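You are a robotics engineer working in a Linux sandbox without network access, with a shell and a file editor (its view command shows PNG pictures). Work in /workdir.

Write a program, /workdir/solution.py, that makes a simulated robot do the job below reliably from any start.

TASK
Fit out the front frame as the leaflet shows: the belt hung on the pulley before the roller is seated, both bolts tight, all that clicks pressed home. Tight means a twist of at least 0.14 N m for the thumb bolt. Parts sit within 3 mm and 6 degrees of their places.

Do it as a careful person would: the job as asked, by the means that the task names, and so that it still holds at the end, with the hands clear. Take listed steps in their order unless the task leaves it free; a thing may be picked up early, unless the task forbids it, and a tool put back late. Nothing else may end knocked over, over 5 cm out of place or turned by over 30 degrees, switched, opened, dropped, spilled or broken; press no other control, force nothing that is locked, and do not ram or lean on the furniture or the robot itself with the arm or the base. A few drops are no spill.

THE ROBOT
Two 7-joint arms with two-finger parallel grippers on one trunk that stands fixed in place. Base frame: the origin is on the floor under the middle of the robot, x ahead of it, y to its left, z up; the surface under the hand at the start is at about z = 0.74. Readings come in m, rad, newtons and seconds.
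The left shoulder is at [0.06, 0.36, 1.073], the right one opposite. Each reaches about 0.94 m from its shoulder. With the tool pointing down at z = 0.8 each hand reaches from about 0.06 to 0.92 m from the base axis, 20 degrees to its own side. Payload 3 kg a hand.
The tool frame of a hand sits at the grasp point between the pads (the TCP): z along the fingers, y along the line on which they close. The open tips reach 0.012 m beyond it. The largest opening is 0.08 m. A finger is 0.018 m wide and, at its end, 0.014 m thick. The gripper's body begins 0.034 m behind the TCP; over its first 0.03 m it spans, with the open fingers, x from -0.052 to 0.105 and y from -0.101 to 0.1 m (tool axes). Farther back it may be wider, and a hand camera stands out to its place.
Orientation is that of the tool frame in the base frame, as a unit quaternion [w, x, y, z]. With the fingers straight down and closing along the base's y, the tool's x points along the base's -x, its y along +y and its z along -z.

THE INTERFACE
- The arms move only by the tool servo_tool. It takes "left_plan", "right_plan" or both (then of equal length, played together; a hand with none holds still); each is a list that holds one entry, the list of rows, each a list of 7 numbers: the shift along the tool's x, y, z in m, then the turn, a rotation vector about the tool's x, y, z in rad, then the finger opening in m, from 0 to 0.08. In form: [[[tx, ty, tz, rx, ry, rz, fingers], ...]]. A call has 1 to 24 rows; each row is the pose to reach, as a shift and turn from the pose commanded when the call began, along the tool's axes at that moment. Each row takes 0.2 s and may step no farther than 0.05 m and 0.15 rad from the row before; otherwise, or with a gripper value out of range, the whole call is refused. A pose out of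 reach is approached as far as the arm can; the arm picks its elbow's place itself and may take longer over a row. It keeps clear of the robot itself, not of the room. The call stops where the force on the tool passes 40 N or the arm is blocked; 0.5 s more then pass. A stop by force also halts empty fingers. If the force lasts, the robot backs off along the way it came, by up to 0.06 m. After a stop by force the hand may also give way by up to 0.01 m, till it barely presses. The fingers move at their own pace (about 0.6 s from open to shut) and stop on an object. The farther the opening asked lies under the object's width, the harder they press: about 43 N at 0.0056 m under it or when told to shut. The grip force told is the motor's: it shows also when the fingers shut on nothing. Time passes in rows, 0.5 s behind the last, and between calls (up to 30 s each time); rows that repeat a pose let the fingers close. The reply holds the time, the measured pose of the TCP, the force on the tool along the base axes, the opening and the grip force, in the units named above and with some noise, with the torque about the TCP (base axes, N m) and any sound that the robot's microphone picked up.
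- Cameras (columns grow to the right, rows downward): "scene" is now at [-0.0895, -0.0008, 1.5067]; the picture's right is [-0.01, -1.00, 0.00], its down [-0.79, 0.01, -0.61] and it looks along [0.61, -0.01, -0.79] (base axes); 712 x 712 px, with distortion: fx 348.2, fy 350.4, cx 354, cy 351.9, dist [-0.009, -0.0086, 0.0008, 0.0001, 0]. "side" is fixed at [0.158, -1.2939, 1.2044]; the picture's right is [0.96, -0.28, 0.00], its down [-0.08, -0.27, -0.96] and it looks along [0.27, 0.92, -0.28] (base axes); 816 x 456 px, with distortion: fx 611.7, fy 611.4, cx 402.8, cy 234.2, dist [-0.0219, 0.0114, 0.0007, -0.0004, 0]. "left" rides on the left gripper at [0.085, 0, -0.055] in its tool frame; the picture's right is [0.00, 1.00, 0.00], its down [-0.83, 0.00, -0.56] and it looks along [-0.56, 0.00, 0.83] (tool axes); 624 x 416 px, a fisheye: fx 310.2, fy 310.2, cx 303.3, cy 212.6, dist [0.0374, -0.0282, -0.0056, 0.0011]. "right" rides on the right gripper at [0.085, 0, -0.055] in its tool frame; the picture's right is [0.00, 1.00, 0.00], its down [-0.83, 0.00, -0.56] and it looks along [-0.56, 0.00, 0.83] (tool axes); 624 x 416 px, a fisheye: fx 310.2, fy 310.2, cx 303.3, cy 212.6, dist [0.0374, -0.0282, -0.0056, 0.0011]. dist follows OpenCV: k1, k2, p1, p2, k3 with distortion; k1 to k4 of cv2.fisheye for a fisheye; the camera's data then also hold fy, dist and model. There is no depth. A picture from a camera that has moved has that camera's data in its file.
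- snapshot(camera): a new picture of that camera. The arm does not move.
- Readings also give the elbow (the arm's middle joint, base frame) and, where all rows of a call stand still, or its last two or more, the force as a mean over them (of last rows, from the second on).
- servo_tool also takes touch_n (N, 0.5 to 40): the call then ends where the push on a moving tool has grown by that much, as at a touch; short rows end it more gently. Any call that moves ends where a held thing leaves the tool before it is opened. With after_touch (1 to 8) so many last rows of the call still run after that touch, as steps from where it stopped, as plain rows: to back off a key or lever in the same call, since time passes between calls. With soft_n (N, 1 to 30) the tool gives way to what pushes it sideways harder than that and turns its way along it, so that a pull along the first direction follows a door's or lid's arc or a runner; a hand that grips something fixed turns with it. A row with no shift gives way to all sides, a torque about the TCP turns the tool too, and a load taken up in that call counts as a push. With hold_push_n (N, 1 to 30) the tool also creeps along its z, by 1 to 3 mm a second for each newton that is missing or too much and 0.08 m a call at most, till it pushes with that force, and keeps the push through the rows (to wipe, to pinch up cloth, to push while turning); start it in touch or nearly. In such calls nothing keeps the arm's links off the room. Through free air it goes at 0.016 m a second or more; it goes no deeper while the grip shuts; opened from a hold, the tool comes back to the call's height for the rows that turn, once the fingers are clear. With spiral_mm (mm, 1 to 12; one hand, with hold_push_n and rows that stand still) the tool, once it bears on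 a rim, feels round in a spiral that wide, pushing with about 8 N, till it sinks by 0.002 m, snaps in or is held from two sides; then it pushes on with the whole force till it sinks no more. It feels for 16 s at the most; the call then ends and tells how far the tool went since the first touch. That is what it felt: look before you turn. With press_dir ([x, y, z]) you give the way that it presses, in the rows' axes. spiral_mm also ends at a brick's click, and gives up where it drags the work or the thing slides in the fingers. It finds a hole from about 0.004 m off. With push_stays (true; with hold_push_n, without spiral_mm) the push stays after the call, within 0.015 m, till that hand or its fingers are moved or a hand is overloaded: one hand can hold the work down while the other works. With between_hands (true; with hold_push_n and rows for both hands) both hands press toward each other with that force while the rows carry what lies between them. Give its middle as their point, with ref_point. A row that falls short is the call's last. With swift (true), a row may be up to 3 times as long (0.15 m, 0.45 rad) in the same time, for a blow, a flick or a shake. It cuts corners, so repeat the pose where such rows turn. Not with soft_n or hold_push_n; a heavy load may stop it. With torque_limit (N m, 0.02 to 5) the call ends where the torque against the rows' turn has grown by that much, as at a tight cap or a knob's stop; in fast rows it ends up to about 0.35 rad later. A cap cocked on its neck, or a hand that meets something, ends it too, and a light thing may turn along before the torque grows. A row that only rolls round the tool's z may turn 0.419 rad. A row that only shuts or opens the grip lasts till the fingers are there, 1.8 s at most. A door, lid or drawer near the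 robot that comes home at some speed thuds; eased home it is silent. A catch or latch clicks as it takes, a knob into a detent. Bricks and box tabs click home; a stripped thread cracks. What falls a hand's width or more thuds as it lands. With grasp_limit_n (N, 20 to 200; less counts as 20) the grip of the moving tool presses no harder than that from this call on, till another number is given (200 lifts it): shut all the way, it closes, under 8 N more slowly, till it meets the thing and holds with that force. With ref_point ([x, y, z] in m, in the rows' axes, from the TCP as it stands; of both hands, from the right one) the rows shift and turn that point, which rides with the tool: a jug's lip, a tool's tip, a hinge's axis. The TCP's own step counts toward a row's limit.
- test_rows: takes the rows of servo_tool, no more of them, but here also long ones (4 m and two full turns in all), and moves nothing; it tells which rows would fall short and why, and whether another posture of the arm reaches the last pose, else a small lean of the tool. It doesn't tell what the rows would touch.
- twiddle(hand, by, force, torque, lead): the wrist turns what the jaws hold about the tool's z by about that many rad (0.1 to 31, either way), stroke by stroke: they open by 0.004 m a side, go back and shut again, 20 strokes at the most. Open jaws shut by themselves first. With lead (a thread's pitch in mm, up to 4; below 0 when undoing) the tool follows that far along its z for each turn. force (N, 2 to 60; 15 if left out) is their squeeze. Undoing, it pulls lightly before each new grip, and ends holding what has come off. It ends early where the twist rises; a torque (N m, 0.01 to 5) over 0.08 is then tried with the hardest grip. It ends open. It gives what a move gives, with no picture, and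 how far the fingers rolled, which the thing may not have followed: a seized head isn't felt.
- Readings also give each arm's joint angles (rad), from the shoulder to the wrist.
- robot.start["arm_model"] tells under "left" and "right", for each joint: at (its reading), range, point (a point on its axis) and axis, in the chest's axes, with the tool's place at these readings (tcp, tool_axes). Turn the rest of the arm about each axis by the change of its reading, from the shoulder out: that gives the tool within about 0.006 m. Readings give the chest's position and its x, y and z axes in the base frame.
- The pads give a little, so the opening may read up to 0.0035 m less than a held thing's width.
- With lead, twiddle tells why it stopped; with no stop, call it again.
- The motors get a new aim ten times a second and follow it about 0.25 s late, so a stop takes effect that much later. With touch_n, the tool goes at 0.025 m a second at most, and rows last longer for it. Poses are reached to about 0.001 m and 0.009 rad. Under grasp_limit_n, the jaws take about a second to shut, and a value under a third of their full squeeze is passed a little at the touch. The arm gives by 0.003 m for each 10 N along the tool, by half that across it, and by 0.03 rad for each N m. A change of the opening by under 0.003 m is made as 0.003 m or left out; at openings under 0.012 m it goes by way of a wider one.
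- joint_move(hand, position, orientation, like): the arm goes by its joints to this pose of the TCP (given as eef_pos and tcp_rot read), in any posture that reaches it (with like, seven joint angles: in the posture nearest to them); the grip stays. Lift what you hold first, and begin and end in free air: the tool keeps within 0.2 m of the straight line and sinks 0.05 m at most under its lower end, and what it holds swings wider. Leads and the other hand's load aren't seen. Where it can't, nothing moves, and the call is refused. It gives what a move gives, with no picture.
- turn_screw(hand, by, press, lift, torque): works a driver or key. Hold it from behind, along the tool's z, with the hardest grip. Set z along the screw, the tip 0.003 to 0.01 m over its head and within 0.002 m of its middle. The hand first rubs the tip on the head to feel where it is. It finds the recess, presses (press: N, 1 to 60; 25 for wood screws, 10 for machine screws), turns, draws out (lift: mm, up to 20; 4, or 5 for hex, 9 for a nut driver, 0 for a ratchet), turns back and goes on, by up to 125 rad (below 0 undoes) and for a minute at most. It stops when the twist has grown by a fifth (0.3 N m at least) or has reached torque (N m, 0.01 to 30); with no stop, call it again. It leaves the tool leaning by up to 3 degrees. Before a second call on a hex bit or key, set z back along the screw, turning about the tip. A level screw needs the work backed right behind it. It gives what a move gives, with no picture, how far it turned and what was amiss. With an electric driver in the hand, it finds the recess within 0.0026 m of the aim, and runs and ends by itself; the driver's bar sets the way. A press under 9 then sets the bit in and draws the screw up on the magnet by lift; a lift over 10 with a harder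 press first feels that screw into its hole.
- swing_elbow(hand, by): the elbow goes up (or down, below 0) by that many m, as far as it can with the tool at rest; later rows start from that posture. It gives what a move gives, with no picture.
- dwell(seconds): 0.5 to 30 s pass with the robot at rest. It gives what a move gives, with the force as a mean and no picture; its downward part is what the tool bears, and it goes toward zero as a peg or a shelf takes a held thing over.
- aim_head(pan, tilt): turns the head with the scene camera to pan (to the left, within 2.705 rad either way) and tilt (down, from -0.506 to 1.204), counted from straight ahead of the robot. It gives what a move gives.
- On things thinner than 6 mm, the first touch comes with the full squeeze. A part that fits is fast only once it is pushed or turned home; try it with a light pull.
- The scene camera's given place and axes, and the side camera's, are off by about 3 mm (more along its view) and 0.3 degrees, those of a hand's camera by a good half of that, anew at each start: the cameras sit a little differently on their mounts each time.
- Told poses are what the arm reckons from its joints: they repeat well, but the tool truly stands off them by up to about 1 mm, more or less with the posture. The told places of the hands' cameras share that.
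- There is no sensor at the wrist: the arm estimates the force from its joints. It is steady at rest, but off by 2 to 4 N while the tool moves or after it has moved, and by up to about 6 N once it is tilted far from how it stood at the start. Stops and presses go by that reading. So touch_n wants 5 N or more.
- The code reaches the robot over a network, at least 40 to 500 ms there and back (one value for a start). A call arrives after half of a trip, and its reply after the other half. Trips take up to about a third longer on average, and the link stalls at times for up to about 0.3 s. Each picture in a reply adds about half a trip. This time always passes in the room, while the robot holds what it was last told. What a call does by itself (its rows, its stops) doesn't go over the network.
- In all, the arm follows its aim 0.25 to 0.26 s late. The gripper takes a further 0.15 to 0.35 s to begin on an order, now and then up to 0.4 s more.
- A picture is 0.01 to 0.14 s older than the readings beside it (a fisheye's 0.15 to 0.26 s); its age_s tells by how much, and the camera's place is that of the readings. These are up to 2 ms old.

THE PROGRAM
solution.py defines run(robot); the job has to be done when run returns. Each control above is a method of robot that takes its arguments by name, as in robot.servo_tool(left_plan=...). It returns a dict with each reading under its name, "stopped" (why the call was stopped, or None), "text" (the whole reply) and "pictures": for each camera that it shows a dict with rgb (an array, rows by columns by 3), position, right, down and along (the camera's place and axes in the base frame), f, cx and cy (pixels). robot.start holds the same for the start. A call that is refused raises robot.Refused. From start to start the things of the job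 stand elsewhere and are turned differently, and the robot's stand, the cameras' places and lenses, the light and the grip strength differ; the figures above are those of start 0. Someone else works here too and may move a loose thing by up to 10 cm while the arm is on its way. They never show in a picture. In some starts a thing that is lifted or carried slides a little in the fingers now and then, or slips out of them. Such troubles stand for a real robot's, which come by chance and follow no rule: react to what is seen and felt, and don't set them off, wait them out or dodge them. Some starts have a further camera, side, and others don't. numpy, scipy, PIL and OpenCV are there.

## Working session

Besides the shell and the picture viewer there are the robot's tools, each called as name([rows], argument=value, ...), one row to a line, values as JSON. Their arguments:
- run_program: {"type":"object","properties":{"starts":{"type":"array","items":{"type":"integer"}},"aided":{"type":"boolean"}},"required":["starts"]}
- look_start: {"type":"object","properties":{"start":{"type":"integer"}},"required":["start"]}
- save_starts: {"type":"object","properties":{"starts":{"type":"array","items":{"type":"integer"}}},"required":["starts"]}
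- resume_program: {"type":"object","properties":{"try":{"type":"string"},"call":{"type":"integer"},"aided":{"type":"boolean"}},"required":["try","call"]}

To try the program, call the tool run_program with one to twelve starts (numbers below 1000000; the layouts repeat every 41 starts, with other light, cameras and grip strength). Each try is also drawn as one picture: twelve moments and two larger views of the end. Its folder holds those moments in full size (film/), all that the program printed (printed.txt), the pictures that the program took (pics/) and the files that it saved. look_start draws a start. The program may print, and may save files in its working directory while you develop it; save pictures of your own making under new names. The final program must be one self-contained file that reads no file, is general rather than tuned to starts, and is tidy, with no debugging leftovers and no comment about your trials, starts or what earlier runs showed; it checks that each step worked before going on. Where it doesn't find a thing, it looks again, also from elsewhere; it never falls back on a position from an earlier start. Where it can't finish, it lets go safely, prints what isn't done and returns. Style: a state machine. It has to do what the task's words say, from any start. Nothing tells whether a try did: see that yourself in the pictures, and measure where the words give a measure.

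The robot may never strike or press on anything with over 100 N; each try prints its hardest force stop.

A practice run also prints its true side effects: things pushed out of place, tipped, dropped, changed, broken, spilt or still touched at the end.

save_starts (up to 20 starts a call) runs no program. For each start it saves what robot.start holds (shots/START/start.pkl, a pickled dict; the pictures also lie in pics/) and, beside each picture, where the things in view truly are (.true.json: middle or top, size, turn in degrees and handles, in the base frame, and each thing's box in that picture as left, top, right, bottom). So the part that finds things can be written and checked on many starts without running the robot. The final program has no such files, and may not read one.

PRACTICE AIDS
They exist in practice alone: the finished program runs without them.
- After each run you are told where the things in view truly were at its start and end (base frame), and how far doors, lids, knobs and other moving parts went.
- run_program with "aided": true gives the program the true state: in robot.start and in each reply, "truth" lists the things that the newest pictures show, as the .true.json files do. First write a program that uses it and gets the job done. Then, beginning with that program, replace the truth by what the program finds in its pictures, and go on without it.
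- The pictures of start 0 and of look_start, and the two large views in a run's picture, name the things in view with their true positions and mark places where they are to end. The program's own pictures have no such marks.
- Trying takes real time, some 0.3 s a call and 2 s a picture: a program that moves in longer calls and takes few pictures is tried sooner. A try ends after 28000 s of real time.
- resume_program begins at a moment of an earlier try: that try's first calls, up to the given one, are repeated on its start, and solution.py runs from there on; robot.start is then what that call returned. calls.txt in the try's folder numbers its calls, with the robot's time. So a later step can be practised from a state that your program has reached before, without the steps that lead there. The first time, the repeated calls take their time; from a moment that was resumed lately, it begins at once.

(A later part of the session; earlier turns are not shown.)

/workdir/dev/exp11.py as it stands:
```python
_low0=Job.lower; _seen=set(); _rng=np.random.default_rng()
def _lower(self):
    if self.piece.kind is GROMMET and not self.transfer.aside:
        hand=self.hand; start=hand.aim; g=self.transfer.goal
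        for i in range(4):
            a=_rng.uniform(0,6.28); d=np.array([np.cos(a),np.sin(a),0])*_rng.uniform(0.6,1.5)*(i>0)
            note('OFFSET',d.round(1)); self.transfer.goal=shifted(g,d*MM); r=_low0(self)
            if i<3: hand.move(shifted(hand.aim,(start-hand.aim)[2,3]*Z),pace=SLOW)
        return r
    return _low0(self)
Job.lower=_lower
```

```bash
cd /workdir/dev; cat src/60_job.py; cat src/40_hand.py
```

```text
# ------------------------------------------------------------------ the job

ATTEMPTS = 20                   # for each step
REPLANS, MOST_HITCHES = 25, 2   # for each transfer
HEAD_AIMS = [(0, 0.9), (0, 0.7), (0.3, 0.8), (-0.3, 0.8)]
BOLT_TWIST, BOLT_SWEEP, BOLT_WINDINGS = 0.14, 84 * DEG, 24      # N m; one stroke; the most pairs of strokes in one go


class State(Enum):
    ORIENT = auto()
    SEARCH = auto()
    EXAMINE = auto()
    CHOOSE = auto()
    APPROACH = auto()
    GRASP = auto()
    SLIDE = auto()
    REHANG = auto()
    CARRY = auto()
    LOWER = auto()
    THREAD = auto()
    TIGHTEN = auto()
    RELEASE = auto()
    INSPECT = auto()
    PRESS = auto()
    ADVANCE = auto()
    RECOVER = auto()
    FINISH = auto()
    END = auto()


class Job:
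    """The state machine. Each state is a method that returns the next state."""

    def __init__(self, robot):
        self.robot, self.readings = robot, dict(robot.start)
        self.bench, self.hands, self.transfer = Bench(), [], Transfer()
        self.roller, self.belt = self.bench.roller, self.bench.belt
        self.steps, self.attempts = list(STEPS), 0
        self.hunt = self.lead = None
        self.holding = self.tight = self.jammed = False

    def run(self, state=State.ORIENT):
        while state is not State.END:
            mark(self, state)  #DBG
            try:
                state = getattr(self, state.name.lower())()
            except Exception as trouble:    # whatever it is, the hands have to be got clear
                0 if isinstance(trouble, (Hindered, self.robot.Refused)) else print("Error", __import__("traceback").format_exc()[-140:])  #DBG
                print(f"{self.kind.name}, {state.name.lower()}: {trouble}")
                state = State.END if state is State.FINISH else State.RECOVER

    @property
    def kind(self):
        return self.steps[0][0]

    @property
    def seat(self):
        return hanging_belt(self.roller.pose) if self.kind is BELT else self.steps[0][1]

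    @property
    def hand(self):
        return self.transfer.hand

    @property
    def piece(self):
        return self.transfer.piece

    @property
    def held(self):
        """The piece in the fingers."""
        return Body(self.piece.kind.shape, self.hand.pose @ inverse(self.transfer.hold))

    def way_to(self, hand, end):
        load = [self.transfer.load] if self.holding and hand is self.hand else []
        return route(hand, hand.aim, end, self.bench.bodies(), load)

    def clear_for(self, hand):
        """Get both hands into free air, and all but this one to rest. A cramped arm goes there as well."""
        for other in self.hands:
            other.back_out()
            if other.cramped or other is not hand and distance_between(other.aim, other.rest) > 30 * MM:
                other.retire(self.way_to(other, other.rest))

    def travel(self, hand, end):
        """Bring a hand to a pose, the other one out of its way first."""
        self.clear_for(hand)
        hand.move(*self.way_to(hand, end), pace=CARRY if self.holding else FAST)

    def look_from(self, options):
        """A view from the first of some hands and tool poses that can be got to, if any can."""
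        bodies = self.bench.bodies()
        for hand, tool in options:
            if room([tool], FULL_OPENING, bodies) > 10 * MM and arm_room(hand, tool, bodies) > 0:
                self.clear_for(hand)
                if hand.reaches(self.way_to(hand, tool)):
                    hand.opening = FULL_OPENING
                    self.travel(hand, tool)
                    return self.bench.look(hand)
        return None

    def look_at(self, piece, tool=None):
        """Match a piece in a view from a tool pose; the roller is looked at from over its end."""
        hand = self.hand
        self.clear_for(hand)
        hand.opening = FULL_OPENING
        self.travel(hand, shifted(OVER_ROLLER_END, piece.pose[:3, 3] * (1, 1, 0)) if piece.kind is ROLLER else tool)
        view = self.bench.look(hand)
        match = locate(piece.kind, piece.pose, [view], self.bench.bodies(piece), 5 * MM)
        note("  seen", p6(inverse(piece.pose) @ match.pose), match.score, match.share)  #DBG
        self.bench.review(view, piece)
        return match

    def within_reach(self, transfer):
        """Whether the arm can make the whole transfer. If not, the end that is to blame is ruled out."""
        hand, pick, put, bodies = transfer.hand, transfer.pick.way, transfer.put.way, self.bench.bodies(transfer.piece)
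        self.clear_for(hand)
        there, over = route(hand, hand.aim, pick[-1], bodies), route(hand, pick[-1], put[-1], bodies, [transfer.load])
        if hand.reaches([*there, pick[0], *over, put[0]]):
            return True
        hand.rule_out(pick[0] if hand.reaches([put[-1], put[0]]) else put[0])
        return False

    def tool_at(self, goal):
        """The tool pose at which the piece, held as it is, stands at a goal, with the least turn."""
        tools = [goal @ turn @ self.transfer.hold for turn in self.piece.kind.turns]
        return min(tools, key=lambda tool: angle_between(tool, self.hand.aim))

    def doubt(self, piece, near=None):
        """Have a close look at how a piece lies, where it is thought to be or near some other pose."""
        piece.pose = next(place for place in (near, piece.pose, piece.last) if place is not None)
        self.lead = piece, apply(piece.pose, piece.kind.shape.painted.centre)
        self.bench.lose(piece)
        return State.EXAMINE

    def set_down(self):
        """Lower what is held onto whatever is under it, and let go."""
        hand = self.hand
        hand.way_out = [hand.aim]
        with suppress(Hindered):
            hand.feel(shifted(hand.aim, -hand.aim[2, 3] * Z), pace=5 * MM)
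        hand.set_fingers(hand.width + 8 * MM)

    # -------------------------------------------------------------- states

    def orient(self):
        """Move the hands out of the head camera's sight, and find the frame and the leaflet with it."""
        self.hands = [Hand(self.robot, side, self.readings, pose(TABLE_HEIGHT * Z)) for side in SIDES]
        for hand in self.hands:
            hand.move(shifted(hand.aim, max(hand.rest[2, 3] - hand.aim[2, 3], 0) * Z), hand.rest)
            hand.easy_joints = hand.joints
        for pan, tilt in HEAD_AIMS:
            view = View(self.robot.snapshot(camera="scene")["pictures"]["scene"])
            camera = Camera(find_frame(view), spread_of((3, 3, 5), 0.3))
            camera.register(view, [])
            note("  frame", p6(camera.bench), view.frame_score)  #DBG
            if view.frame_score > NO_MATCH:
                for hand in self.hands:
                    hand.expect(camera.bench)
                leaflet = nudge(LEAFLET, find_leaflet(view), [view], self.bench.bodies(), 42 * MM, 12 * DEG)
                self.bench.fixtures.append(Body(LEAFLET_STAND, leaflet))
                note("  leaflet", p6(leaflet))  #DBG
                return State.SEARCH
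            self.robot.aim_head(pan=pan, tilt=tilt)
        return State.FINISH

    def search(self):
        """Look for the missing pieces from one more place."""
        hunt = self.hunt = self.hunt or Hunt(self.bench)
        view = not hunt.over and self.look_from(lookouts(self.hands, hunt.spots, hunt.worth, self.bench.bodies()))
        if not view:
            self.hunt = None
            self.attempts += 0 if any(piece.kind is self.kind for piece in self.bench.loose) else ATTEMPTS // 2
            return State.CHOOSE
        hunt.take(view)
        self.lead = hunt.next_lead()
        return State.EXAMINE if self.lead else State.SEARCH

    def examine(self):
        """Look at a place from all round, and find how the piece lies there if it does."""
        (piece, point), views = self.lead, []
        for _ in range(3):
            options = close_ups(self.hands, point, piece.kind.shape.radius, views, self.bench.bodies())
            views.append(self.look_from(options))
            if not views[-1]:
                return State.SEARCH
        self.bench.follow_up(views, point)
        bodies = self.bench.bodies()
        if piece is self.roller:
            match = locate_roller(views, bodies)
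        else:
            match = locate_fallen(piece.kind, point, views, bodies, piece.last, piece.fell)
        for seat in [*piece.kind.stands, *[seat for kind, seat in self.steps[:1] if kind is piece.kind]]:
            if piece.kind not in (BELT, ROLLER) and level_distance(pose(point), seat) < 30 * MM:
                seated = locate_seated(piece.kind, seat, views, bodies)
                note("  seated", p6(inverse(seat) @ seated.pose), seated.score, seated.share, "or", match.score)  #DBG
                match = seated if seated.score > match.score - 0.05 else match
        note("  examined", piece.kind.name, p6(match.pose), "centre", (apply(match.pose, piece.kind.shape.centre) / MM).round(), "tilt", tilt_of(match.pose) / DEG, match.score, match.share)  #DBG
        if match.score < WEAK_MATCH or match.share < 0.4:
            return State.SEARCH
        piece.pose = match.pose
        if piece is self.roller and self.belt.pose is None and self.belt.last is not None:
            self.steps = [(BELT, None)] * self.belt.fitted + self.steps
            self.belt.fitted = False
            return self.doubt(self.belt, hanging_belt(piece.pose))
        return State.SEARCH

    def choose(self):
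        """Plan the next transfer that the step needs."""
        self.attempts, self.transfer = self.attempts + 1, Transfer()
        if self.attempts > ATTEMPTS:
            return State.FINISH
        pieces = [piece for piece in self.bench.loose if piece.kind is self.kind]
        if not pieces or any(not p.sought or p.kind is ROLLER for p in self.bench.missing):
            return State.SEARCH
        piece = min(pieces, key=lambda p: distance_between(p.pose, self.seat))
        if self.kind is BELT and in_groove(piece.pose, self.seat):
            self.transfer.piece = piece
            return State.ADVANCE
        if self.kind not in (BELT, ROLLER) and in_seat(self.kind, piece.pose, self.seat) and not self.jammed:
            hand = min(self.hands, key=lambda hand: hand.strain(tool_pose(self.seat[:3, 3])) - hand.clicked)
            self.transfer = Transfer(hand=hand, piece=piece)
            return State.PRESS
        for hand in self.hands if self.kind is BELT else ():    # near the trunk, the wrist needs the easy posture
            hand.cramped |= distance_between(hand.aim, hand.rest) > 30 * MM
        for _ in range(REPLANS):
            transfer = plan_step(self.hands, self.bench, piece, self.seat)
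            if not transfer.hand:
                break
            if self.within_reach(transfer):
                self.transfer = transfer
                return State.APPROACH
        print(f"{self.kind.name}: no way to take it")
        self.attempts += 3
        self.clear_for(None)
        for hand in self.hands:
            hand.failed_at = []
        return self.doubt(piece)

    def approach(self):
        """Go over the piece and see that it still lies as planned."""
        def clearance():
            return room(pick.way, pick.opening, self.bench.bodies(piece))

        piece, pick = self.piece, self.transfer.pick
        match, least = self.look_at(piece, pick.way[-1]), min(clearance(), 1.2 * MM) - 0.4 * MM
        if match.absent:
            self.bench.lose(piece)
        elif match.share > 0.3:
            pick.way = [match.pose @ inverse(piece.pose) @ tool for tool in pick.way]
            self.bench.lay(piece, match.pose)
        if not all(p.sought for p in self.bench.missing):
            return State.SEARCH
        return State.GRASP if clearance() > least else State.CHOOSE

    def grasp(self):
        """Come down round the piece and close on it."""
        hand, piece, transfer = self.hand, self.piece, self.transfer
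        way, hand.opening = transfer.pick.way, transfer.pick.opening
        if piece.kind is ROLLER:
            self.travel(hand, way[-1])
        self.bench.lose(piece)
        hand.failed_at.append(way[0])
        if hand.enter(way, 5 * MM):
            raise Hindered("the hand met something on its way down")
        hand.set_fingers(transfer.width - 3 * MM if piece.kind.soft else 0)
        if not hand.grips(transfer.width) or (hand.width > transfer.width + 3 * MM and not transfer.aside):
            raise Hindered(f"the fingers closed to {hand.width / MM:.0f} mm")
        hand.failed_at.pop()
        self.holding, self.jammed = True, False
        hand.way_out = [shifted(tool, transfer.pick.draw) for tool in (*way[:-1], shifted(way[-1], (LIFT - HOVER) * Z))]
        if piece.kind is BELT and round_roller(piece.last, self.roller.pose):
            return State.REHANG
        return State.SLIDE if piece.kind is ROLLER and in_line(piece.last, transfer.goal) else State.CARRY

    def slide(self):
        """Move the roller along its own length, just off what it rests on."""
        hand, tool = self.hand, self.tool_at(self.transfer.goal)
        hand.move(shifted(hand.aim, 4 * MM * Z), shifted(tool, 4 * MM * Z), tool, pace=5 * MM)
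        hand.way_out = [shifted(tool, HOVER * Z)]
        return State.RELEASE

    def rehang(self):
        """Raise the belt till it is evenly round the roller, move it along to the groove and lower it."""
        hand, tool = self.hand, self.transfer.put.way[0]
        rise = apply(self.transfer.goal - self.held.pose, BELT.shape.centre) * (1, 0, 1) + BELT_SAG * Z
        hand.feel(shifted(hand.aim, rise), shifted(tool, BELT_SAG * Z), tool, newtons=2 * TOUCH)
        hand.way_out = [shifted(hand.aim, HOVER * Z)]
        return State.RELEASE

    def carry(self):
        """Bring the piece near its goal, and see how it sits in the fingers."""
        hand, kind, transfer = self.hand, self.piece.kind, self.transfer
        self.travel(hand, transfer.put.way[-1])
        if not hand.grips(transfer.width):
            raise Hindered("it has left the fingers")
        if kind is not ROLLER:
            view = self.bench.look(hand, [self.held])
            match = locate_held(kind, self.held.pose, hand.pose, view, self.bench.bodies())
            transfer.hold = inverse(match.pose) @ hand.pose
        tool, planned = self.tool_at(transfer.goal), transfer.put.way[0]
        if not transfer.aside and (angle_between(tool, planned) > 8 * DEG
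                                   or room([tool], hand.width, self.bench.bodies()) < -1.5 * MM):
            raise Hindered("it has slid too far in the fingers")
        return State.THREAD if kind is BELT and not transfer.aside else State.LOWER

    def lower(self):
        """Lower the piece till it touches, feel round for its seat if it bears on the rim, and push it in."""
        def on_rim():
            note("  high", (hand.pose[2, 3] - tool[2, 3]) / MM)  #DBG
            return hand.pose[2, 3] - tool[2, 3] > (min(kind.rim, kind.ledge) - 3.5) * MM
< truncated lines 313-435 >
...  self.transfer = rest if rest.hand else transfer
                return State.CARRY
            self.set_down()
        if self.holding:
            self.piece.last, self.piece.fell, self.holding = self.held.pose, True, False
        if hand and self.piece.pose is not None:
            return self.doubt(self.piece)
        if hand:
            hand.set_fingers(transfer.pick.opening)
            if self.piece is self.roller:
                return self.doubt(self.roller, blend(self.roller.last, blend(CRADLE, ROLLER_SEAT, 0.5), 0.6))
            for end in transfer.goal, transfer.pick.way[0] @ inverse(transfer.hold):
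                if level_distance(self.piece.last, end) < 40 * MM:
                    self.lead = self.piece, apply(end, self.piece.kind.shape.painted.centre)
                    return State.EXAMINE
        return State.CHOOSE

    def finish(self):
        """Say what is left, set down what is held, and take the hands clear."""
        left = [piece.kind.name for piece in self.bench.pieces if not piece.fitted]
        print("Not done: " + ", ".join(left) if left else "All parts are fitted.")
        if self.holding:
            self.set_down()
        if self.bench.found:
            self.clear_for(None)
        return State.END


def run(robot):
    Job(robot).run()


# ------------------------------------------------------------------ arms

DOWN = pose(turn=np.pi * Y)
FULL_OPENING = 80 * MM
FAST, CARRY, SLOW, CREEP = 45 * MM, 30 * MM, 10 * MM, 2 * MM    # the longest row of a move
TOUCH, LIGHT_PUSH, FIRM_PUSH, HARD_PUSH = 8, 14, 27, 35    # N
DABS, DAB_REACH, DAB_STROKE, GOLDEN_ANGLE = 45, 2.5 * MM, 3 * MM, 137.5 * DEG


class Hindered(Exception):
    """Something did not go as it was meant to."""


def tool_pose(place, yaw=0.0, lean=0.0):
    """The tool pointing down, then leaning so that the fingers point ahead, then turned by yaw."""
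    return pose(place, yaw * Z) @ pose(turn=-lean * Y) @ DOWN


class Hand:
    """One arm with its gripper and its camera. Poses are in the bench axes unless they are called told."""

    def __init__(self, robot, side, readings, bench):
        self.robot, self.side, self.readings = robot, side, readings
        self.name = "left" if side == LEFT else "right"
        self.told_shoulder = np.add(readings["chest position"], readings["arm_model"][self.name]["point"][0])
        self.told_aim, self.arrivals, self.opening = self.told, 1, FULL_OPENING
        self.failed_at, self.way_out, self.clicked, self.cramped = [], [], False, False
        self.easy_joints = self.joints
        self.field = View(readings["pictures"][self.name])
        self.field.blind(gripper(80)[0].solids, self.told)
        self.lens = inverse(self.told) @ self.field.told
        self.expect(bench)

    def expect(self, bench):
        """Start from a rough pose of the bench, which the hand's own pictures then refine."""
        self.base, self.camera = inverse(bench), Camera(bench, spread_of((1.5, 1.5, 3), 0.2))

    @property
    def told(self):
        w, x, y, z = self.readings[self.name + "_tcp_rot"]
        return pose(self.readings[self.name + "_eef_pos"], Rotation.from_quat([x, y, z, w]).as_rotvec())

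    @property
    def pose(self):
        return self.base @ self.told

    @property
    def aim(self):
        """The pose last commanded, from which the next rows count."""
        return self.base @ self.told_aim

    @property
    def shoulder(self):
        return apply(self.base, self.told_shoulder)

    @property
    def width(self):
        return self.readings[self.name + "_width"]

    @property
    def torque(self):
        """The torque on the tool about the vertical."""
        return self.readings[self.name + "_wrist_torque"][2]

    @property
    def joints(self):
        return list(self.readings[self.name + "_joint angles"])

    @property
    def rest(self):
        """Where the hand waits, high up on its own side."""
        return tool_pose(self.shoulder + (0.44, 0.28 * self.side, 0.07))

    def posture(self, T):
        """A pose as the arm sees it: bearing, distance and height from the shoulder, then the tool's swing
        off plumb and its yaw, both counted from that bearing."""
        x, y, z = T[:3, 3] - self.shoulder
        bearing = np.arctan2(y, x)
        facing = pose(turn=-bearing * Z) @ T
        tilt = swing(-Z, facing[:3, 2])
        level = pose(turn=-tilt) @ facing @ DOWN
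        middle = -45 * DEG * self.side
        yaw = (np.arctan2(level[1, 0], level[0, 0]) - middle + np.pi) % (2 * np.pi) - np.pi + middle
        return np.r_[bearing, np.hypot(x, y), z, tilt, yaw]

    def between(self, A, B, shares):
        """Poses on the way from A to B, curving round the shoulder and turning as the wrist allows."""
        start, end = self.posture(A), self.posture(B)
        return [pose(self.shoulder, p[0] * Z) @ pose((p[1], 0, p[2]), p[3:6]) @ pose(turn=p[6] * Z) @ DOWN
                for p in start + np.outer(shares, end - start)]

    def limbs(self, T):
        """Where the wrist's joints and the forearm may be with the tool at a pose, as the elbow swings either way."""
        flange = apply(T, -0.207 * Z)
        ahead = unit((flange - self.shoulder) * (1, 1, 0))
        left = unit(np.cross(ahead, T[:3, 2]))
        back, forearm = np.cross(left, T[:3, 2]), 0.04 * Z - 0.09 * ahead
        cos, sin = np.array([[1, 0.7, 0.7], [0, 0.7, -0.7]])[..., None]
        wrists, hinges = flange + 0.088 * (cos * back + sin * left), cos * left - sin * back
        return np.vstack([flange, wrists, wrists + 0.085 * hinges, wrists + 0.06 * hinges + forearm,
                          wrists + 2 * forearm, apply(T, -0.26 * Z)])

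    def strain(self, T):
        """How near a pose takes the arm to the ends of its stretch and of its wrist's turn: 1 at an end."""
        flange, wrist = self.limbs(T)[:2] - self.shoulder
        bearing, *_, yaw = self.posture(T)
        turn = yaw + bearing - np.arctan2(flange[1], flange[0]) + 45 * DEG * self.side
        return max(abs(np.linalg.norm(wrist) - 0.465) / 0.24, abs(turn) / (150 * DEG))

    def plan(self, poses, openings=None):
        """Rows for these poses. Their rotation vectors run on without a jump past half a turn."""
        rows, last = [], np.zeros(3)
        for step, opening in zip(inverse(self.aim) @ np.array(poses), openings or itertools.repeat(self.opening)):
            turn = rotvec(step)
            last = min(turn, turn - 2 * np.pi * unit(turn), key=lambda way: np.linalg.norm(way - last))
            rows.append(np.r_[step[:3, 3], last, opening].tolist())
        return {self.name + "_plan": [rows]}

    def reaches(self, targets):
        """Whether the arm can pass through all these poses in turn."""
        legs, poses = list(itertools.pairwise([self.aim, *targets])), []
        lengths = np.array([np.linalg.norm(self.posture(A) - self.posture(B)) for A, B in legs])
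        for (A, B), count in zip(legs, 1 + lengths // max(0.3, lengths.sum() / (24 - len(legs)))):
            poses += self.between(A, B, np.arange(1, count + 1) / count)
        try:
            return "short" not in self.robot.test_rows(**self.plan(poses))["text"]
        except self.robot.Refused:
            return False

    def rule_out(self, tool):
        """Avoid a pose from now on, like one at which the hand has failed twice."""
        self.failed_at += [tool, tool]

    def call(self, control, **arguments):
        reply = getattr(self.robot, control)(**arguments)
        self.readings.update(reply)
        sounds = [line for line in reply["text"].splitlines() if line.startswith("heard")]
        self.clicked |= any("snap" in sound or "click" in sound for sound in sounds)
        return reply

    def glide(self, A, B, pace):
        """Row poses from A to B that set off and arrive gently."""
        marks = self.between(A, B, np.linspace(0, 1, 9))
        rows = 8 * max(max(distance_between(a, b) / pace, angle_between(a, b) / 0.135)
                       for a, b in itertools.pairwise(marks))
        steps = np.convolve(np.ones(1 + int(rows)), np.ones(3 if pace > SLOW and rows > 1 else 2))
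        return self.between(A, B, np.cumsum(steps) / steps.sum())

    def forget_aim(self):
        """After the arm has moved by itself, only its reading tells what is commanded."""
        self.told_aim, self.arrivals = self.told, 0

    def follow(self, poses, openings=None, **options):
        """Play row poses until they end or the robot stops them. Returns why it stopped, if it did."""
        for first in range(0, len(poses), 22):
            rows = poses[first:first + 22]
            reply = self.call("servo_tool", **self.plan(rows + 2 * rows[-1:], openings), **options)
            start, self.told_aim = self.told_aim, inverse(self.base) @ rows[-1]
            if "on the row's line" in reply["text"]:
                way, gone = (T[:3, 3] - start[:3, 3] for T in (self.told_aim, self.told))
                self.told_aim = blend(start, self.told_aim, gone @ way / max(way @ way, 1e-9))
            elif "measured one" in reply["text"]:
                self.forget_aim()
            elif "out of reach" in reply["text"]:
                self.forget_aim()
                self.cramped = True
                return "the arm fell short"
            if reply["stopped"]:
                self.cramped |= "blocked" in reply["stopped"]
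                return reply["stopped"]
        return None

    def through(self, targets, pace):
        return [T for A, B in zip((self.aim, *targets), targets) for T in self.glide(A, B, pace)]

    def move(self, *targets, pace=FAST):
        """Go through free air. Each arrival also refines what is known of the commanded pose."""
        stopped = self.follow(self.through(targets, pace))
        miss = max(distance_between(self.aim, self.pose) / (8 * MM), angle_between(self.aim, self.pose) / (3 * DEG))
        if stopped or miss > (1 if self.arrivals else 2.5):
            self.forget_aim()
            raise Hindered(stopped or "the arm did not arrive")
        self.arrivals += 1
        self.told_aim = blend(self.told_aim, self.told, max(1 / self.arrivals, 0.2))

    def enter(self, way, pace):
        """Feel along a way from its last pose to its first. Returns whether something was met."""
        self.way_out = way
        return self.feel(*way[::-1], pace=pace)

    def back_out(self):
        """Leave a tight place, from wherever on the way in the hand has got to."""
        way, self.way_out = self.way_out, []
        if way:
            left = distance_between(self.aim, way[-1]) - 1 * MM
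            self.move(*[T for T in way[:-1] if distance_between(T, way[-1]) < left], way[-1], pace=SLOW)

    def retire(self, way):
        """Follow a way to rest, or else at least rise as high, and there go back to the arm's easy posture."""
        try:
            self.move(*way)
        except Hindered:
            self.move(shifted(self.aim, (self.rest - self.aim)[2, 3] * Z))
        told, self.cramped = inverse(self.base) @ self.rest, False
        if np.abs(np.subtract(self.joints, self.easy_joints)).max() > 0.4:
            self.call("joint_move", hand=self.name, position=told[:3, 3].tolist(), like=self.easy_joints,
                      orientation=np.roll(Rotation.from_matrix(told[:3, :3]).as_quat(), 1).tolist())
            self.forget_aim()

    def feel(self, *targets, newtons=TOUCH, pace=CREEP):
        """Go through the targets until the push has grown by so much. Returns whether it has."""
        stopped = self.follow(self.through(targets, pace), touch_n=newtons)
        if stopped and "the force on the tool" not in stopped:
            raise Hindered(stopped)
        return bool(stopped)

    def feel_round(self, radius_mm):
        """Bear down lightly and circle until what is held sinks in. Returns whether it has."""
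        reply = self.call("servo_tool", **self.plan([self.aim] * 8), hold_push_n=12, spiral_mm=radius_mm,
                          press_dir=(-self.aim[2, :3]).tolist())
        self.forget_aim()
        return bool(reply["stopped"])

    def dab_round(self, tool):
        """Dab at places ever farther round a pose until what is held sinks in. Returns whether it has.
        This finds a close, square-edged fit, which circling tends to skate over."""
        for k in range(DABS):
            level, off = self.pose[2, 3], DAB_REACH * np.sqrt(k / DABS) * np.exp(1j * k * GOLDEN_ANGLE)
            spot = shifted(tool, (off.real, off.imag, level - tool[2, 3]))
            over = shifted(spot, DAB_STROKE * Z)
            way = [shifted(self.aim, (over - self.aim)[2, 3] * Z), over, over, shifted(spot, -DAB_STROKE * Z)]
            if stopped := self.follow(self.through(way, SLOW)):
                raise Hindered(stopped)
            if self.pose[2, 3] < level - DAB_STROKE / 2:
                return True
        return False

    def push_down(self, newtons):
        """Push until the force has grown by so much or the arm has given way too far, and ease off."""
        if not self.feel(shifted(self.aim, -26 * MM * Z), newtons=newtons, pace=1.31 * MM):
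            self.follow(self.through([shifted(self.aim, (self.pose - self.aim)[2, 3] * Z)], SLOW))

    def wind(self, end, sweep):
        """Turn what stands between the fingers by two strokes that finish at a pose, the second one gently.
        Returns the twist that it bears at last, which the arm is rid of as the fingers open."""
        if distance_between(self.aim, end) + angle_between(self.aim, end) > 1e-4:
            self.follow(self.through([end], SLOW))
        back, forth, gently = [0.25, 0.5, 0.75, 1], [1, 0.75, 0.5, 0.25, 0], [1, 0.73, 0.46, 0.26, 0.14, 0.07, 0.03, 0]
        poses = [end @ pose(turn=-share * sweep * Z) for share in back + forth + [0] + back + gently]
        stopped = self.follow(poses, 4 * [self.opening] + 5 * [0] + 5 * [self.opening] + 10 * [0])
        loaded = self.torque
        self.set_fingers(self.opening)
        note("  twist", loaded - self.torque)  #DBG
        return 0 if stopped else loaded - self.torque

    def set_fingers(self, opening):
        """Open or close, and wait for it. Soft things give at first, which ends the wait early."""
        self.opening = np.clip(opening, 0, FULL_OPENING)
        if self.follow([self.aim] * 4):
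            self.follow([self.aim] * 4)

    def grips(self, width):
        """Whether the fingers bear on something that is at least about this wide."""
        return self.width > max(width - 5.5 * MM, 0.6 * MM) and self.readings[self.name + "_finger_force"] > 1.5

    def look(self, others):
        """A picture whose place is taken from the frame's edges in it."""
        view = View(self.call("snapshot", camera=self.name)["pictures"][self.name])
        view.blind(gripper(round(self.width / MM))[0].solids, view.told @ inverse(self.lens @ self.camera.mount))
        self.base = self.camera.register(view, others)
        return view
```

```bash
cd /workdir/dev; sed -n 308,440p src/60_job.py; python build.py skip=module,capacitor,pad,sensor,switch,breaker stop=wheel CAP=400 exp11.py; cat lw.sh; cat harness.py
```

```text
    def lower(self):
        """Lower the piece till it touches, feel round for its seat if it bears on the rim, and push it in."""
        def on_rim():
            note("  high", (hand.pose[2, 3] - tool[2, 3]) / MM)  #DBG
            return hand.pose[2, 3] - tool[2, 3] > (min(kind.rim, kind.ledge) - 3.5) * MM

        hand, kind, transfer = self.hand, self.piece.kind, self.transfer
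        tool, dropped_in = self.tool_at(transfer.goal), kind.let_go and not transfer.aside
        above = shifted(tool, (hand.aim - tool)[2, 3] * Z - 6 * MM * Z)
        searches = [partial(hand.feel_round, 4), partial(hand.dab_round, tool), partial(hand.feel_round, 7)]
        for search in searches[kind is GROMMET:]:
            hand.move(above, pace=SLOW)
            hand.clicked, hand.way_out = False, [shifted(tool, 50 * MM * Z)]
            touched = hand.feel(shifted(tool, 0 if dropped_in else -4 * MM * Z))
            if transfer.aside and kind is not BOLT:
                return State.RELEASE
            if touched and on_rim() and not search():
                continue
            if not kind.stands:
                hand.push_down(LIGHT_PUSH if kind in (MODULE, CUSHION) else FIRM_PUSH)
            if hand.clicked or not on_rim() and level_distance(hand.pose, tool) < 8 * MM:
                return State.TIGHTEN if kind is BOLT and not transfer.aside else State.RELEASE
        raise Hindered("it does not sink into its seat")

    def thread(self):
        """Thread the belt onto the pulley."""
        hand, way = self.hand, belt_way(self.transfer.goal, self.transfer.hold)
        if hand.enter(way, 3 * MM) and distance_between(hand.pose, way[0]) > 5 * MM:
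            raise Hindered("it caught on its way")
        hand.way_out = [hand.aim @ pose(-back * MM * Z) for back in (8, 16, 70)]
        return State.RELEASE

    def tighten(self):
        """Turn the bolt in short strokes, which keep the fingers off the roller, till it bears the twist asked."""
        hand, twists, self.tight = self.hand, [], False
        head = apply(self.held.pose if self.holding else self.seat, BOLT.shape.high * Z)
        middle = min((tool_pose(np.r_[head[:2], self.seat[2, 3] + 40 * MM], side * 90 * DEG) for side in SIDES),
                     key=hand.strain)
        end = middle @ pose(turn=BOLT_SWEEP / 2 * Z)
        if self.holding:
            hand.move(shifted(end, (hand.pose - end)[2, 3] * Z), pace=SLOW)
        else:
            self.travel(hand, shifted(end, 40 * MM * Z))
        hand.set_fingers(BOLT.grips[0].width * MM + 7 * MM)
        self.holding, hand.way_out = False, [shifted(end, 50 * MM * Z)]
        self.bench.lay(self.piece, self.seat)
        while not self.tight and len(twists) < BOLT_WINDINGS:
            twists.append(hand.wind(end, BOLT_SWEEP))
            self.tight = sum(twists[-4:]) / 4 > BOLT_TWIST
        hand.back_out()
        return State.PRESS

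    def release(self):
        hand, piece, transfer = self.hand, self.piece, self.transfer
        hand.set_fingers(transfer.put.opening + max(hand.width - transfer.width, 3 * MM * piece.kind.soft))
        self.holding = False
        self.bench.lay(piece, transfer.goal if transfer.aside else self.seat)
        hand.back_out()
        if piece.kind in (BELT, ROLLER):
            return State.INSPECT
        if transfer.aside:
            return self.doubt(piece)
        return State.ADVANCE if hand.clicked and piece.kind.clicks else State.PRESS

    def inspect(self):
        """See that the roller has stayed where it was put, and then the belt if that has been handled."""
        roller = self.roller
        match = self.look_at(roller)
        if match.score < FAIR_MATCH:
            return self.doubt(roller)
        astray = distance_between(match.pose, roller.pose) > 0.7 * MM
        self.bench.lay(roller, match.pose)
        if self.piece is not roller:
            return self.doubt(self.piece)
        if self.belt.pose is None and self.kind is BELT:
            return self.doubt(self.belt, self.seat)
        return State.CHOOSE if astray or self.transfer.aside else State.ADVANCE

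    def press(self):
        """Press the piece home with the shut fingers; how deep they get tells whether it is seated."""
        hand, kind, top = self.hand, self.kind, apply(self.seat, self.kind.shape.high * Z)
        tool = press_access(hand, top, self.bench.bodies(self.piece)).way[0]
        hand.opening = 0
        self.travel(hand, shifted(tool, (kind.rim + 4) * MM * Z))
        hand.way_out = [shifted(tool, 40 * MM * Z)]
        touched = hand.feel(shifted(tool, -10 * MM * Z))
        note("  top", (hand.pose[2, 3] - tool[2, 3]) / MM)  #DBG
        for newtons in (FIRM_PUSH, HARD_PUSH) if touched and kind is not BOLT else ():
            hand.push_down(newtons)
            if hand.clicked or not kind.clicks:
                break
        proud = hand.pose[2, 3] - tool[2, 3]
        note("  top", proud / MM)  #DBG
        hand.back_out()
        if kind is BOLT and touched and proud < 10 * MM and not (self.tight and proud < 2 * MM):
            self.attempts += 4
            return State.TIGHTEN if self.attempts <= ATTEMPTS else State.FINISH
        if hand.clicked if kind.clicks else -4 * MM < proud < 2.5 * MM:
            return State.ADVANCE
        print(f"{kind.name}: not home")
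        self.jammed = True
        return self.doubt(self.piece)

    def advance(self):
        self.piece.fitted = True
        if len(self.steps) == 1:
            return State.FINISH
        self.steps, self.attempts, self.tight, self.jammed = self.steps[1:], 0, False, False
        for hand in self.hands:
            hand.failed_at, hand.clicked = [], False
        if self.kind is BELT and self.belt.fitted:
            self.belt.fitted = False
            return self.doubt(self.belt)
        return State.CHOOSE

    def recover(self):
        """Set down what is still in the fingers, so as to take it anew; or else open them and start the step again."""
        hand, transfer = self.hand, self.transfer
        self.attempts += 1
        if self.attempts > ATTEMPTS + 2 or not self.bench.found:
            return State.FINISH
        if self.holding and hand.grips(transfer.width):
            if transfer.aside:
                hand.rule_out(transfer.put.way[0])
            transfer.hitches += 1
            if transfer.hitches <= MOST_HITCHES:
                rest = plan_rest(self.hands, transfer, self.held, self.bench.bodies())
                self.transfer = rest if rest.hand else transfer
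                return State.CARRY
            self.set_down()
        if self.holding:
            self.piece.last, self.piece.fell, self.holding = self.held.pose, True, False
        if hand and self.piece.pose is not None:
2676 lines
for f in ../runs/$1*/log.txt; do awk -v n=$(basename $(dirname $f)) -v k="$2" '/^== APPROACH/{a=/aside/} $0 ~ "^== LOWER " k {on=!a; if(on) printf "\n%s ",n} /^== (ADVANCE|RECOVER|EXAMINE)/{on=0} on&&/OFFSET/{printf "%s ",$0} on&&/  (high|top)/{printf "%s%s ",substr($1,1,1),$2} on&&/spiral/{match($0,/touch: \[[^]]*\]/); printf "S%s ",substr($0,RSTART+7,RLENGTH-7); if(/stopped/){t=$0; sub(/.*\): /,"",t); printf "%s ",substr(t,1,20)}} on&&/heard/{printf "SNAP "}' $f; done | sed -E 's/\.0\b//g; s/, /,/g; s/ +/ /g' | cut -c1-220; echo
# ---- development harness (never part of the final file)
import time as _time, pickle as _pickle, base64 as _b64, zlib as _zlib, traceback as _tb, builtins as _bi
_LOG=None; _N=[0]; _JOB=[None]; RESUME=globals().get('RESUME'); SKIP=globals().get('SKIP',()); STOP=globals().get('STOP')
def p6(T): return np.round(np.r_[T[:3,3]/MM,rotvec(T)/DEG],1).tolist()
def note(*a):
    if _LOG: _LOG.write(' '.join(f'{x:.2f}' if isinstance(x,(float,np.floating)) else str(x) for x in a)+'\n'); _LOG.flush()
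def print(*a): note('PRINT',*a); _bi.print(f'[{_N[0]}]',*[str(x)[:150] for x in a])
_KNOWN=('clock','left_','right_','chest','head pan','left joints','right joints','stops so far','truth')
class _Robot:
    def __init__(s,r): s.r=r; s.start=r.start; s.Refused=r.Refused
    def __getattr__(s,n):
        def f(**k):
            try: r=getattr(s.r,n)(**k)
            except s.r.Refused as e: note('   REFUSED',n,e); raise
            _N[0]+=1; job=_JOB[0]
            side='left' if 'left_plan' in k else 'right' if 'right_plan' in k else k.get('hand',k.get('camera'))
            h=[h for h in job.hands if h.name==side]; line=f'   #{_N[0]} {n} {side} '+' '.join(f'{a}={len(v[0]) if "plan" in a else v}' for a,v in k.items() if a not in('camera','hand','press_dir','position','like','orientation')).replace(f'{side}_plan=','rows=')
            if h and side+'_eef_pos' in r and n!='test_rows':
                line+=f' t={r["clock"]:.0f} p={np.round(apply(h[0].base,r[side+"_eef_pos"])/MM,1).tolist()} F={np.round(r[side+"_wrist_force"]).astype(int).tolist()} w={r[side+"_width"]/MM:.1f} g={r[side+"_finger_force"]:.0f}'
            extra=[l for l in r['text'].split('\n') if l and not l.startswith(_KNOWN)] if n!='snapshot' else []
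            extra=' | '.join(extra).replace('the force on the tool changed by as much as was asked','TOUCH').replace("; the commanded pose now lies on the row's line, as far along as the tool got",'')
            note(line,extra[:400])
            if n=='snapshot' and r.get('truth') and job.steps and _CUR[0] not in('SEARCH','ORIENT'):
                for t in r['truth']:
                    if t['name'].split()[-1] in (job.kind.name.split()[-1],)+(('belt','roller') if job.kind in (BELT,ROLLER) else ()):
                        note('      TRUE',t['name'],np.round((np.array(t['centre'])-_ORG[0])/MM,1).tolist(),'yaw',t['yaw'],'tilt',t['tilt'],t['foot_top_z'])
            return r
        return f
_ORG=[np.array([.5,-.015,.74])]
_CONST={id(v):k for k,v in list(globals().items()) if isinstance(v,(Kind,Shape,Paint))}
_CLS={c.__name__:c for c in list(globals().values()) if isinstance(c,type) and c.__module__==Job.__module__ and not issubclass(c,Enum)}
def _dump(o,memo):
    if id(o) in _CONST: return ('const',_CONST[id(o)])
    if isinstance(o,_Robot): return ('robot',)
    if isinstance(o,State): return ('state',o.name)
    if o is _JOB[0].readings: return ('readings',)
    if type(o).__name__ in _CLS:
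        if id(o) in memo: return ('ref',id(o))
        memo.add(id(o)); d=dict(vars(o))
        if isinstance(o,View): d={k:v for k,v in d.items() if k not in('rgb','shades','painted','grain')}
        return ('obj',id(o),type(o).__name__,{k:_dump(v,memo) for k,v in d.items()})
    if isinstance(o,(list,tuple)): return ('seq',isinstance(o,tuple),[_dump(v,memo) for v in o])
    return ('raw',o)
def _load(d,memo,robot,rd):
    t=d[0]
    if t=='const': return globals()[d[1]]
    if t=='robot': return robot
    if t=='state': return State[d[1]]
    if t=='readings': return rd
    if t=='ref': return memo[d[1]]
    if t=='seq': return (tuple if d[1] else list)(_load(v,memo,robot,rd) for v in d[2])
    if t=='obj':
        o=memo[d[1]]=Job(robot) if d[2]=='Job' else Bench() if d[2]=='Bench' else object.__new__(_CLS[d[2]])
        for k,v in d[3].items():
            if k not in('boxes','top','foot'): o.__dict__[k]=_load(v,memo,robot,rd)
        if d[2]=='Body': o.__dict__.setdefault('slack',0)
        if d[2]=='Hand': o.__dict__.setdefault('cramped',False)
        if d[2]=='Bench': o.belt,o.roller=([p for p in o.pieces if p.kind is k][0] for k in (BELT,ROLLER))
        if d[2]=='Job':
            o.belt,o.roller=o.bench.belt,o.bench.roller; ks=[k for k,_ in o.steps]
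            if ROLLER in ks and ks[ks.index(ROLLER)+1] is not BELT: o.steps.insert(ks.index(ROLLER)+1,(BELT,None))
        return o
    return d[1]
_STATES={}; _LOOKS={}; _look0=Bench.look
def _look(self,hand,held=()):
    v=_look0(self,hand,held); job=_JOB[0]
    _LOOKS[_N[0]]=_zlib.compress(_pickle.dumps((v.pose,hand.name,{k:x for k,x in job.readings.items() if k not in('pictures','text')},_dump(job,set()),_CUR[0],_ORG[0])))
    d=p6(v.dbg[1])
    if max(map(abs,d[:3]))>2 or v.frame_score<.5: note('  registered',d,'score',v.frame_score,'points',v.dbg[3])
    return v
Bench.look=_look; _CUR=[None]
class _Stop(BaseException): pass
class _Skip(BaseException): pass
def _save(): _pickle.dump(_LOOKS,open('looks.pkl','wb')); _pickle.dump(_STATES,open('states.pkl','wb'))
def mark(job,state):
    if _N[0]>globals().get('CAP',1100): raise _Stop
    if state is State.CHOOSE: _save()
    if state is State.FINISH and len(job.steps)>1 and job.hands and globals().get('GO_ON'): raise _Skip
    if state is State.CHOOSE:
        while job.steps and job.steps[0][0].name.split()[-1] in SKIP: job.steps=job.steps[1:]
        if not job.steps or job.steps[0][0].name.split()[-1]==STOP: raise _Stop
    tf=job.transfer; _CUR[0]=state.name
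    note(f'== {state.name} {job.kind.name if job.steps else ""} after #{_N[0]} try {job.attempts} cpu {_time.process_time():.0f} wall {_time.time()-_T0[0]:.0f}',
         *(('|',tf.hand.name,'cost',float(tf.cost),'piece',p6(tf.piece.pose),'hold',p6(tf.hold@DOWN),'open',tf.pick.opening/MM,'way',len(tf.pick.way),'aside' if tf.aside else '') if state is State.APPROACH else ()))
    _STATES.setdefault(_N[0],_zlib.compress(_pickle.dumps((state.name,_dump(job,set()),_ORG[0]))))
_T0=[0]
def run(robot):
    global _LOG
    _LOG=open('log.txt','w'); _T0[0]=_time.time(); robot=_Robot(robot); state=State.ORIENT
    if RESUME:
        n,blob=min(RESUME,key=lambda e:abs(e[0]-robot.start['clock']))[1:]
        name,d,_ORG[0]=_pickle.loads(_zlib.decompress(_b64.b64decode(blob))); _N[0]=n; state=State[name]
        job=_load(d,{},robot,dict(robot.start))
    else:
        job=Job(robot)
        for t in robot.start.get('truth') or ():
            if 'roller' in t['name']: _ORG[0]=np.array([t['centre'][0]+.187,t['centre'][1],.74])
    _JOB[0]=job
    if 'MOST_LOOKS' in globals(): Hunt.MOST_LOOKS=MOST_LOOKS
    try:
        if 'experiment' in globals(): experiment(job,state)
        else:
            while True:
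                try: job.run(state); break
                except _Skip:
                    print('SKIPPED',job.kind.name); h=job.hand
                    if job.holding: h.set_fingers(h.width+8*MM); job.holding=False
                    job.hunt=None
                    for p in job.bench.missing:
                        if p.kind is job.kind: p.fitted=True
                    job.steps,job.attempts,state=job.steps[1:],0,State.CHOOSE
    except _Stop: print('stopped as set')
    except Exception: note(_tb.format_exc()); _bi.print(_tb.format_exc()[-700:])
    _save(); _bi.print('calls',_N[0],'clock',job.readings['clock'],'wall',round(_time.time()-_T0[0]),'cpu',round(_time.process_time()))
```

run_program(starts=[48,54,65,46], aided=true)

```text
start 48: the program ran to its end; ended at 1194 s after 419 calls; force stops 1, the hardest at 40 N; side effects: ff grommet is still touched; picture: runs/044_start48/film.png
truly, at the start (base frame, m): drive roller middle [0.313, -0.015, 0.813], turned -90.0 degrees; ribbed belt middle [0.324, -0.406, 0.744], turned -90.0 degrees; frame wheel middle [0.44, 0.39, 0.769], turned -90.0 degrees; motor pad middle [0.598, 0.353, 0.749], turned -112.0 degrees; frame wheel middle [0.44, -0.42, 0.769], turned -90.0 degrees; motor pad middle [0.64, -0.357, 0.749], turned -78.0 degrees; finned power module middle [0.313, 0.348, 0.755], turned -81.0 degrees; capacitor middle [0.378, 0.415, 0.758], turned -86.0 degrees; cord grommet middle [0.334, 0.198, 0.751], turned -11.0 degrees; wheel hood middle [0.455, 0.266, 0.754], turned -94.0 degrees; deck cushion middle [0.593, 0.255, 0.747], turned -69.0 degrees; corner bumper middle [0.679, 0.279, 0.75], turned -67.0 degrees; thumb bolt middle [0.525, 0.39, 0.763], turned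 -90.0 degrees; wheel hood middle [0.449, -0.359, 0.754], turned -100.0 degrees; deck cushion middle [0.533, -0.325, 0.747], turned -111.0 degrees; corner bumper middle [0.467, -0.293, 0.75], turned -119.0 degrees
truly, at the end (base frame, m): drive roller middle [0.327, -0.039, 0.801], turned -104.0 degrees; ribbed belt middle [0.324, -0.406, 0.744], turned -90.0 degrees; frame wheel middle [0.44, 0.39, 0.769], turned -90.0 degrees; motor pad middle [0.598, 0.353, 0.749], turned -112.0 degrees; frame wheel middle [0.44, -0.42, 0.769], turned -90.0 degrees; motor pad middle [0.64, -0.357, 0.749], turned -78.0 degrees; finned power module middle [0.313, 0.348, 0.755], turned -81.0 degrees; capacitor middle [0.378, 0.415, 0.758], turned -86.0 degrees; cord grommet middle [0.59, -0.015, 0.821], turned 88.0 degrees; wheel hood middle [0.455, 0.266, 0.754], turned -94.0 degrees; deck cushion middle [0.593, 0.255, 0.747], turned -69.0 degrees; corner bumper middle [0.679, 0.279, 0.75], turned -67.0 degrees; thumb bolt middle [0.525, 0.39, 0.763], turned -90.0 degrees; wheel hood middle [0.449, -0.359, 0.754], turned -100.0 degrees; deck cushion middle [0.533, -0.325, 0.747], turned -111.0 degrees; corner bumper middle [0.467, -0.293, 0.75], turned -119.0 degrees
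[110] cord grommet, lower: it does not sink into its seat
[187] cord grommet, lower: it does not sink into its seat
[264] cord grommet, lower: it does not sink into its seat
[342] cord grommet, lower: it does not sink into its seat
[419] cord grommet, lower: it does not sink into its seat
[419] stopped as set
calls 419 clock 1193.9 wall 1356 cpu 97

start 54: the program ran to its end; ended at 266 s after 96 calls; force stops 0; side effects: none; picture: runs/044_start54/film.png
truly, at the start (base frame, m): drive roller middle [0.413, -0.015, 0.813], turned -90.0 degrees; ribbed belt middle [0.433, -0.379, 0.744], turned -93.0 degrees; frame wheel middle [0.54, 0.39, 0.769], turned -90.0 degrees; motor pad middle [0.755, 0.408, 0.749], turned -97.0 degrees; frame wheel middle [0.54, -0.42, 0.769], turned -90.0 degrees; motor pad middle [0.72, -0.296, 0.749], turned -52.0 degrees; finned power module middle [0.386, 0.369, 0.755], turned -90.0 degrees; capacitor middle [0.473, 0.378, 0.758], turned -67.0 degrees; cord grommet middle [0.397, 0.187, 0.751], turned -10.0 degrees; wheel hood middle [0.562, 0.275, 0.754], turned -118.0 degrees; deck cushion middle [0.686, 0.341, 0.747], turned -97.0 degrees; corner bumper middle [0.686, 0.28, 0.75], turned -82.0 degrees; thumb bolt middle [0.625, 0.39, 0.763], turned -90.0 degrees; wheel hood middle [0.555, -0.293, 0.754], turned -70.0 degrees; deck cushion middle [0.634, -0.354, 0.747], turned -59.0 degrees; corner bumper middle [0.807, -0.333, 0.75], turned -67.0 degrees
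truly, at the end (base frame, m): drive roller middle [0.413, -0.015, 0.813], turned -90.0 degrees; ribbed belt middle [0.433, -0.379, 0.744], turned -93.0 degrees; frame wheel middle [0.54, 0.39, 0.769], turned -90.0 degrees; motor pad middle [0.755, 0.408, 0.749], turned -97.0 degrees; frame wheel middle [0.54, -0.42, 0.769], turned -90.0 degrees; motor pad middle [0.72, -0.296, 0.749], turned -52.0 degrees; finned power module middle [0.386, 0.369, 0.755], turned -90.0 degrees; capacitor middle [0.473, 0.378, 0.758], turned -67.0 degrees; cord grommet middle [0.7, -0.014, 0.809], turned 90.0 degrees; wheel hood middle [0.562, 0.275, 0.754], turned -118.0 degrees; deck cushion middle [0.686, 0.341, 0.747], turned -97.0 degrees; corner bumper middle [0.686, 0.28, 0.75], turned -82.0 degrees; thumb bolt middle [0.625, 0.39, 0.763], turned -90.0 degrees; wheel hood middle [0.555, -0.293, 0.754], turned -70.0 degrees; deck cushion middle [0.634, -0.354, 0.747], turned -59.0 degrees; corner bumper middle [0.807, -0.333, 0.75], turned -67.0 degrees
[29] cord grommet, grasp: the fingers closed to 0 mm
[96] stopped as set
calls 96 clock 265.8 wall 266 cpu 53

start 65: the program ran to its end; ended at 200 s after 68 calls; force stops 0; side effects: none; picture: runs/044_start65/film.png
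truly, at the start (base frame, m): drive roller middle [0.313, -0.015, 0.813], turned -90.0 degrees; ribbed belt middle [0.307, -0.373, 0.744], turned -92.0 degrees; frame wheel middle [0.44, 0.39, 0.769], turned -90.0 degrees; motor pad middle [0.574, 0.357, 0.749], turned -86.0 degrees; frame wheel middle [0.44, -0.42, 0.769], turned -90.0 degrees; motor pad middle [0.595, -0.445, 0.749], turned -53.0 degrees; finned power module middle [0.313, 0.364, 0.755], turned -82.0 degrees; capacitor middle [0.382, 0.399, 0.758], turned -101.0 degrees; cord grommet middle [0.358, 0.263, 0.751], turned 2.0 degrees; wheel hood middle [0.453, 0.292, 0.754], turned -126.0 degrees; deck cushion middle [0.597, 0.257, 0.747], turned -122.0 degrees; corner bumper middle [0.716, 0.291, 0.75], turned -80.0 degrees; thumb bolt middle [0.525, 0.39, 0.763], turned -90.0 degrees; wheel hood middle [0.435, -0.32, 0.754], turned -62.0 degrees; deck cushion middle [0.653, -0.224, 0.747], turned -82.0 degrees; corner bumper middle [0.657, -0.318, 0.75], turned -107.0 degrees
truly, at the end (base frame, m): drive roller middle [0.313, -0.015, 0.813], turned -90.0 degrees; ribbed belt middle [0.307, -0.373, 0.744], turned -92.0 degrees; frame wheel middle [0.44, 0.39, 0.769], turned -90.0 degrees; motor pad middle [0.574, 0.357, 0.749], turned -86.0 degrees; frame wheel middle [0.44, -0.42, 0.769], turned -90.0 degrees; motor pad middle [0.595, -0.445, 0.749], turned -53.0 degrees; finned power module middle [0.313, 0.364, 0.755], turned -82.0 degrees; capacitor middle [0.382, 0.399, 0.758], turned -101.0 degrees; cord grommet middle [0.6, -0.015, 0.809], turned 90.0 degrees; wheel hood middle [0.453, 0.292, 0.754], turned -126.0 degrees; deck cushion middle [0.597, 0.257, 0.747], turned -122.0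 degrees; corner bumper middle [0.716, 0.291, 0.75], turned -80.0 degrees; thumb bolt middle [0.525, 0.39, 0.763], turned -90.0 degrees; wheel hood middle [0.435, -0.32, 0.754], turned -62.0 degrees; deck cushion middle [0.653, -0.224, 0.747], turned -82.0 degrees; corner bumper middle [0.657, -0.318, 0.75], turned -107.0 degrees
[68] stopped as set
calls 68 clock 200.1 wall 192 cpu 21

start 46: the program ran to its end; ended at 295 s after 100 calls; force stops 0; side effects: none; picture: runs/044_start46/film.png
truly, at the start (base frame, m): drive roller middle [0.313, -0.015, 0.813], turned -90.0 degrees; ribbed belt middle [0.312, -0.397, 0.744], turned -101.0 degrees; frame wheel middle [0.44, 0.39, 0.769], turned -90.0 degrees; motor pad middle [0.615, 0.257, 0.749], turned -86.0 degrees; frame wheel middle [0.44, -0.42, 0.769], turned -90.0 degrees; motor pad middle [0.604, -0.363, 0.749], turned -55.0 degrees; finned power module middle [0.31, 0.361, 0.755], turned -92.0 degrees; capacitor middle [0.371, 0.375, 0.758], turned -106.0 degrees; cord grommet middle [0.355, 0.215, 0.751], turned -34.0 degrees; wheel hood middle [0.457, 0.303, 0.754], turned -133.0 degrees; deck cushion middle [0.56, 0.266, 0.747], turned -101.0 degrees; corner bumper middle [0.704, 0.224, 0.75], turned -75.0 degrees; thumb bolt middle [0.525, 0.39, 0.763], turned -90.0 degrees; wheel hood middle [0.454, -0.32, 0.754], turned -103.0 degrees; deck cushion middle [0.616, -0.295, 0.747], turned -107.0 degrees; corner bumper middle [0.727, -0.303, 0.75], turned -114.0 degrees
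truly, at the end (base frame, m): drive roller middle [0.313, -0.015, 0.813], turned -90.0 degrees; ribbed belt middle [0.312, -0.397, 0.744], turned -101.0 degrees; frame wheel middle [0.44, 0.39, 0.769], turned -90.0 degrees; motor pad middle [0.615, 0.257, 0.749], turned -86.0 degrees; frame wheel middle [0.44, -0.42, 0.769], turned -90.0 degrees; motor pad middle [0.604, -0.363, 0.749], turned -55.0 degrees; finned power module middle [0.31, 0.361, 0.755], turned -92.0 degrees; capacitor middle [0.371, 0.375, 0.758], turned -106.0 degrees; cord grommet middle [0.6, -0.015, 0.809], turned 90.0 degrees; wheel hood middle [0.457, 0.303, 0.754], turned -133.0 degrees; deck cushion middle [0.56, 0.266, 0.747], turned -101.0 degrees; corner bumper middle [0.704, 0.224, 0.75], turned -75.0 degrees; thumb bolt middle [0.525, 0.39, 0.763], turned -90.0 degrees; wheel hood middle [0.454, -0.32, 0.754], turned -103.0 degrees; deck cushion middle [0.616, -0.295, 0.747], turned -107.0 degrees; corner bumper middle [0.727, -0.303, 0.75], turned -114.0 degrees
[30] cord grommet, grasp: the fingers closed to 0 mm
[100] stopped as set
calls 100 clock 294.7 wall 292 cpu 69
```

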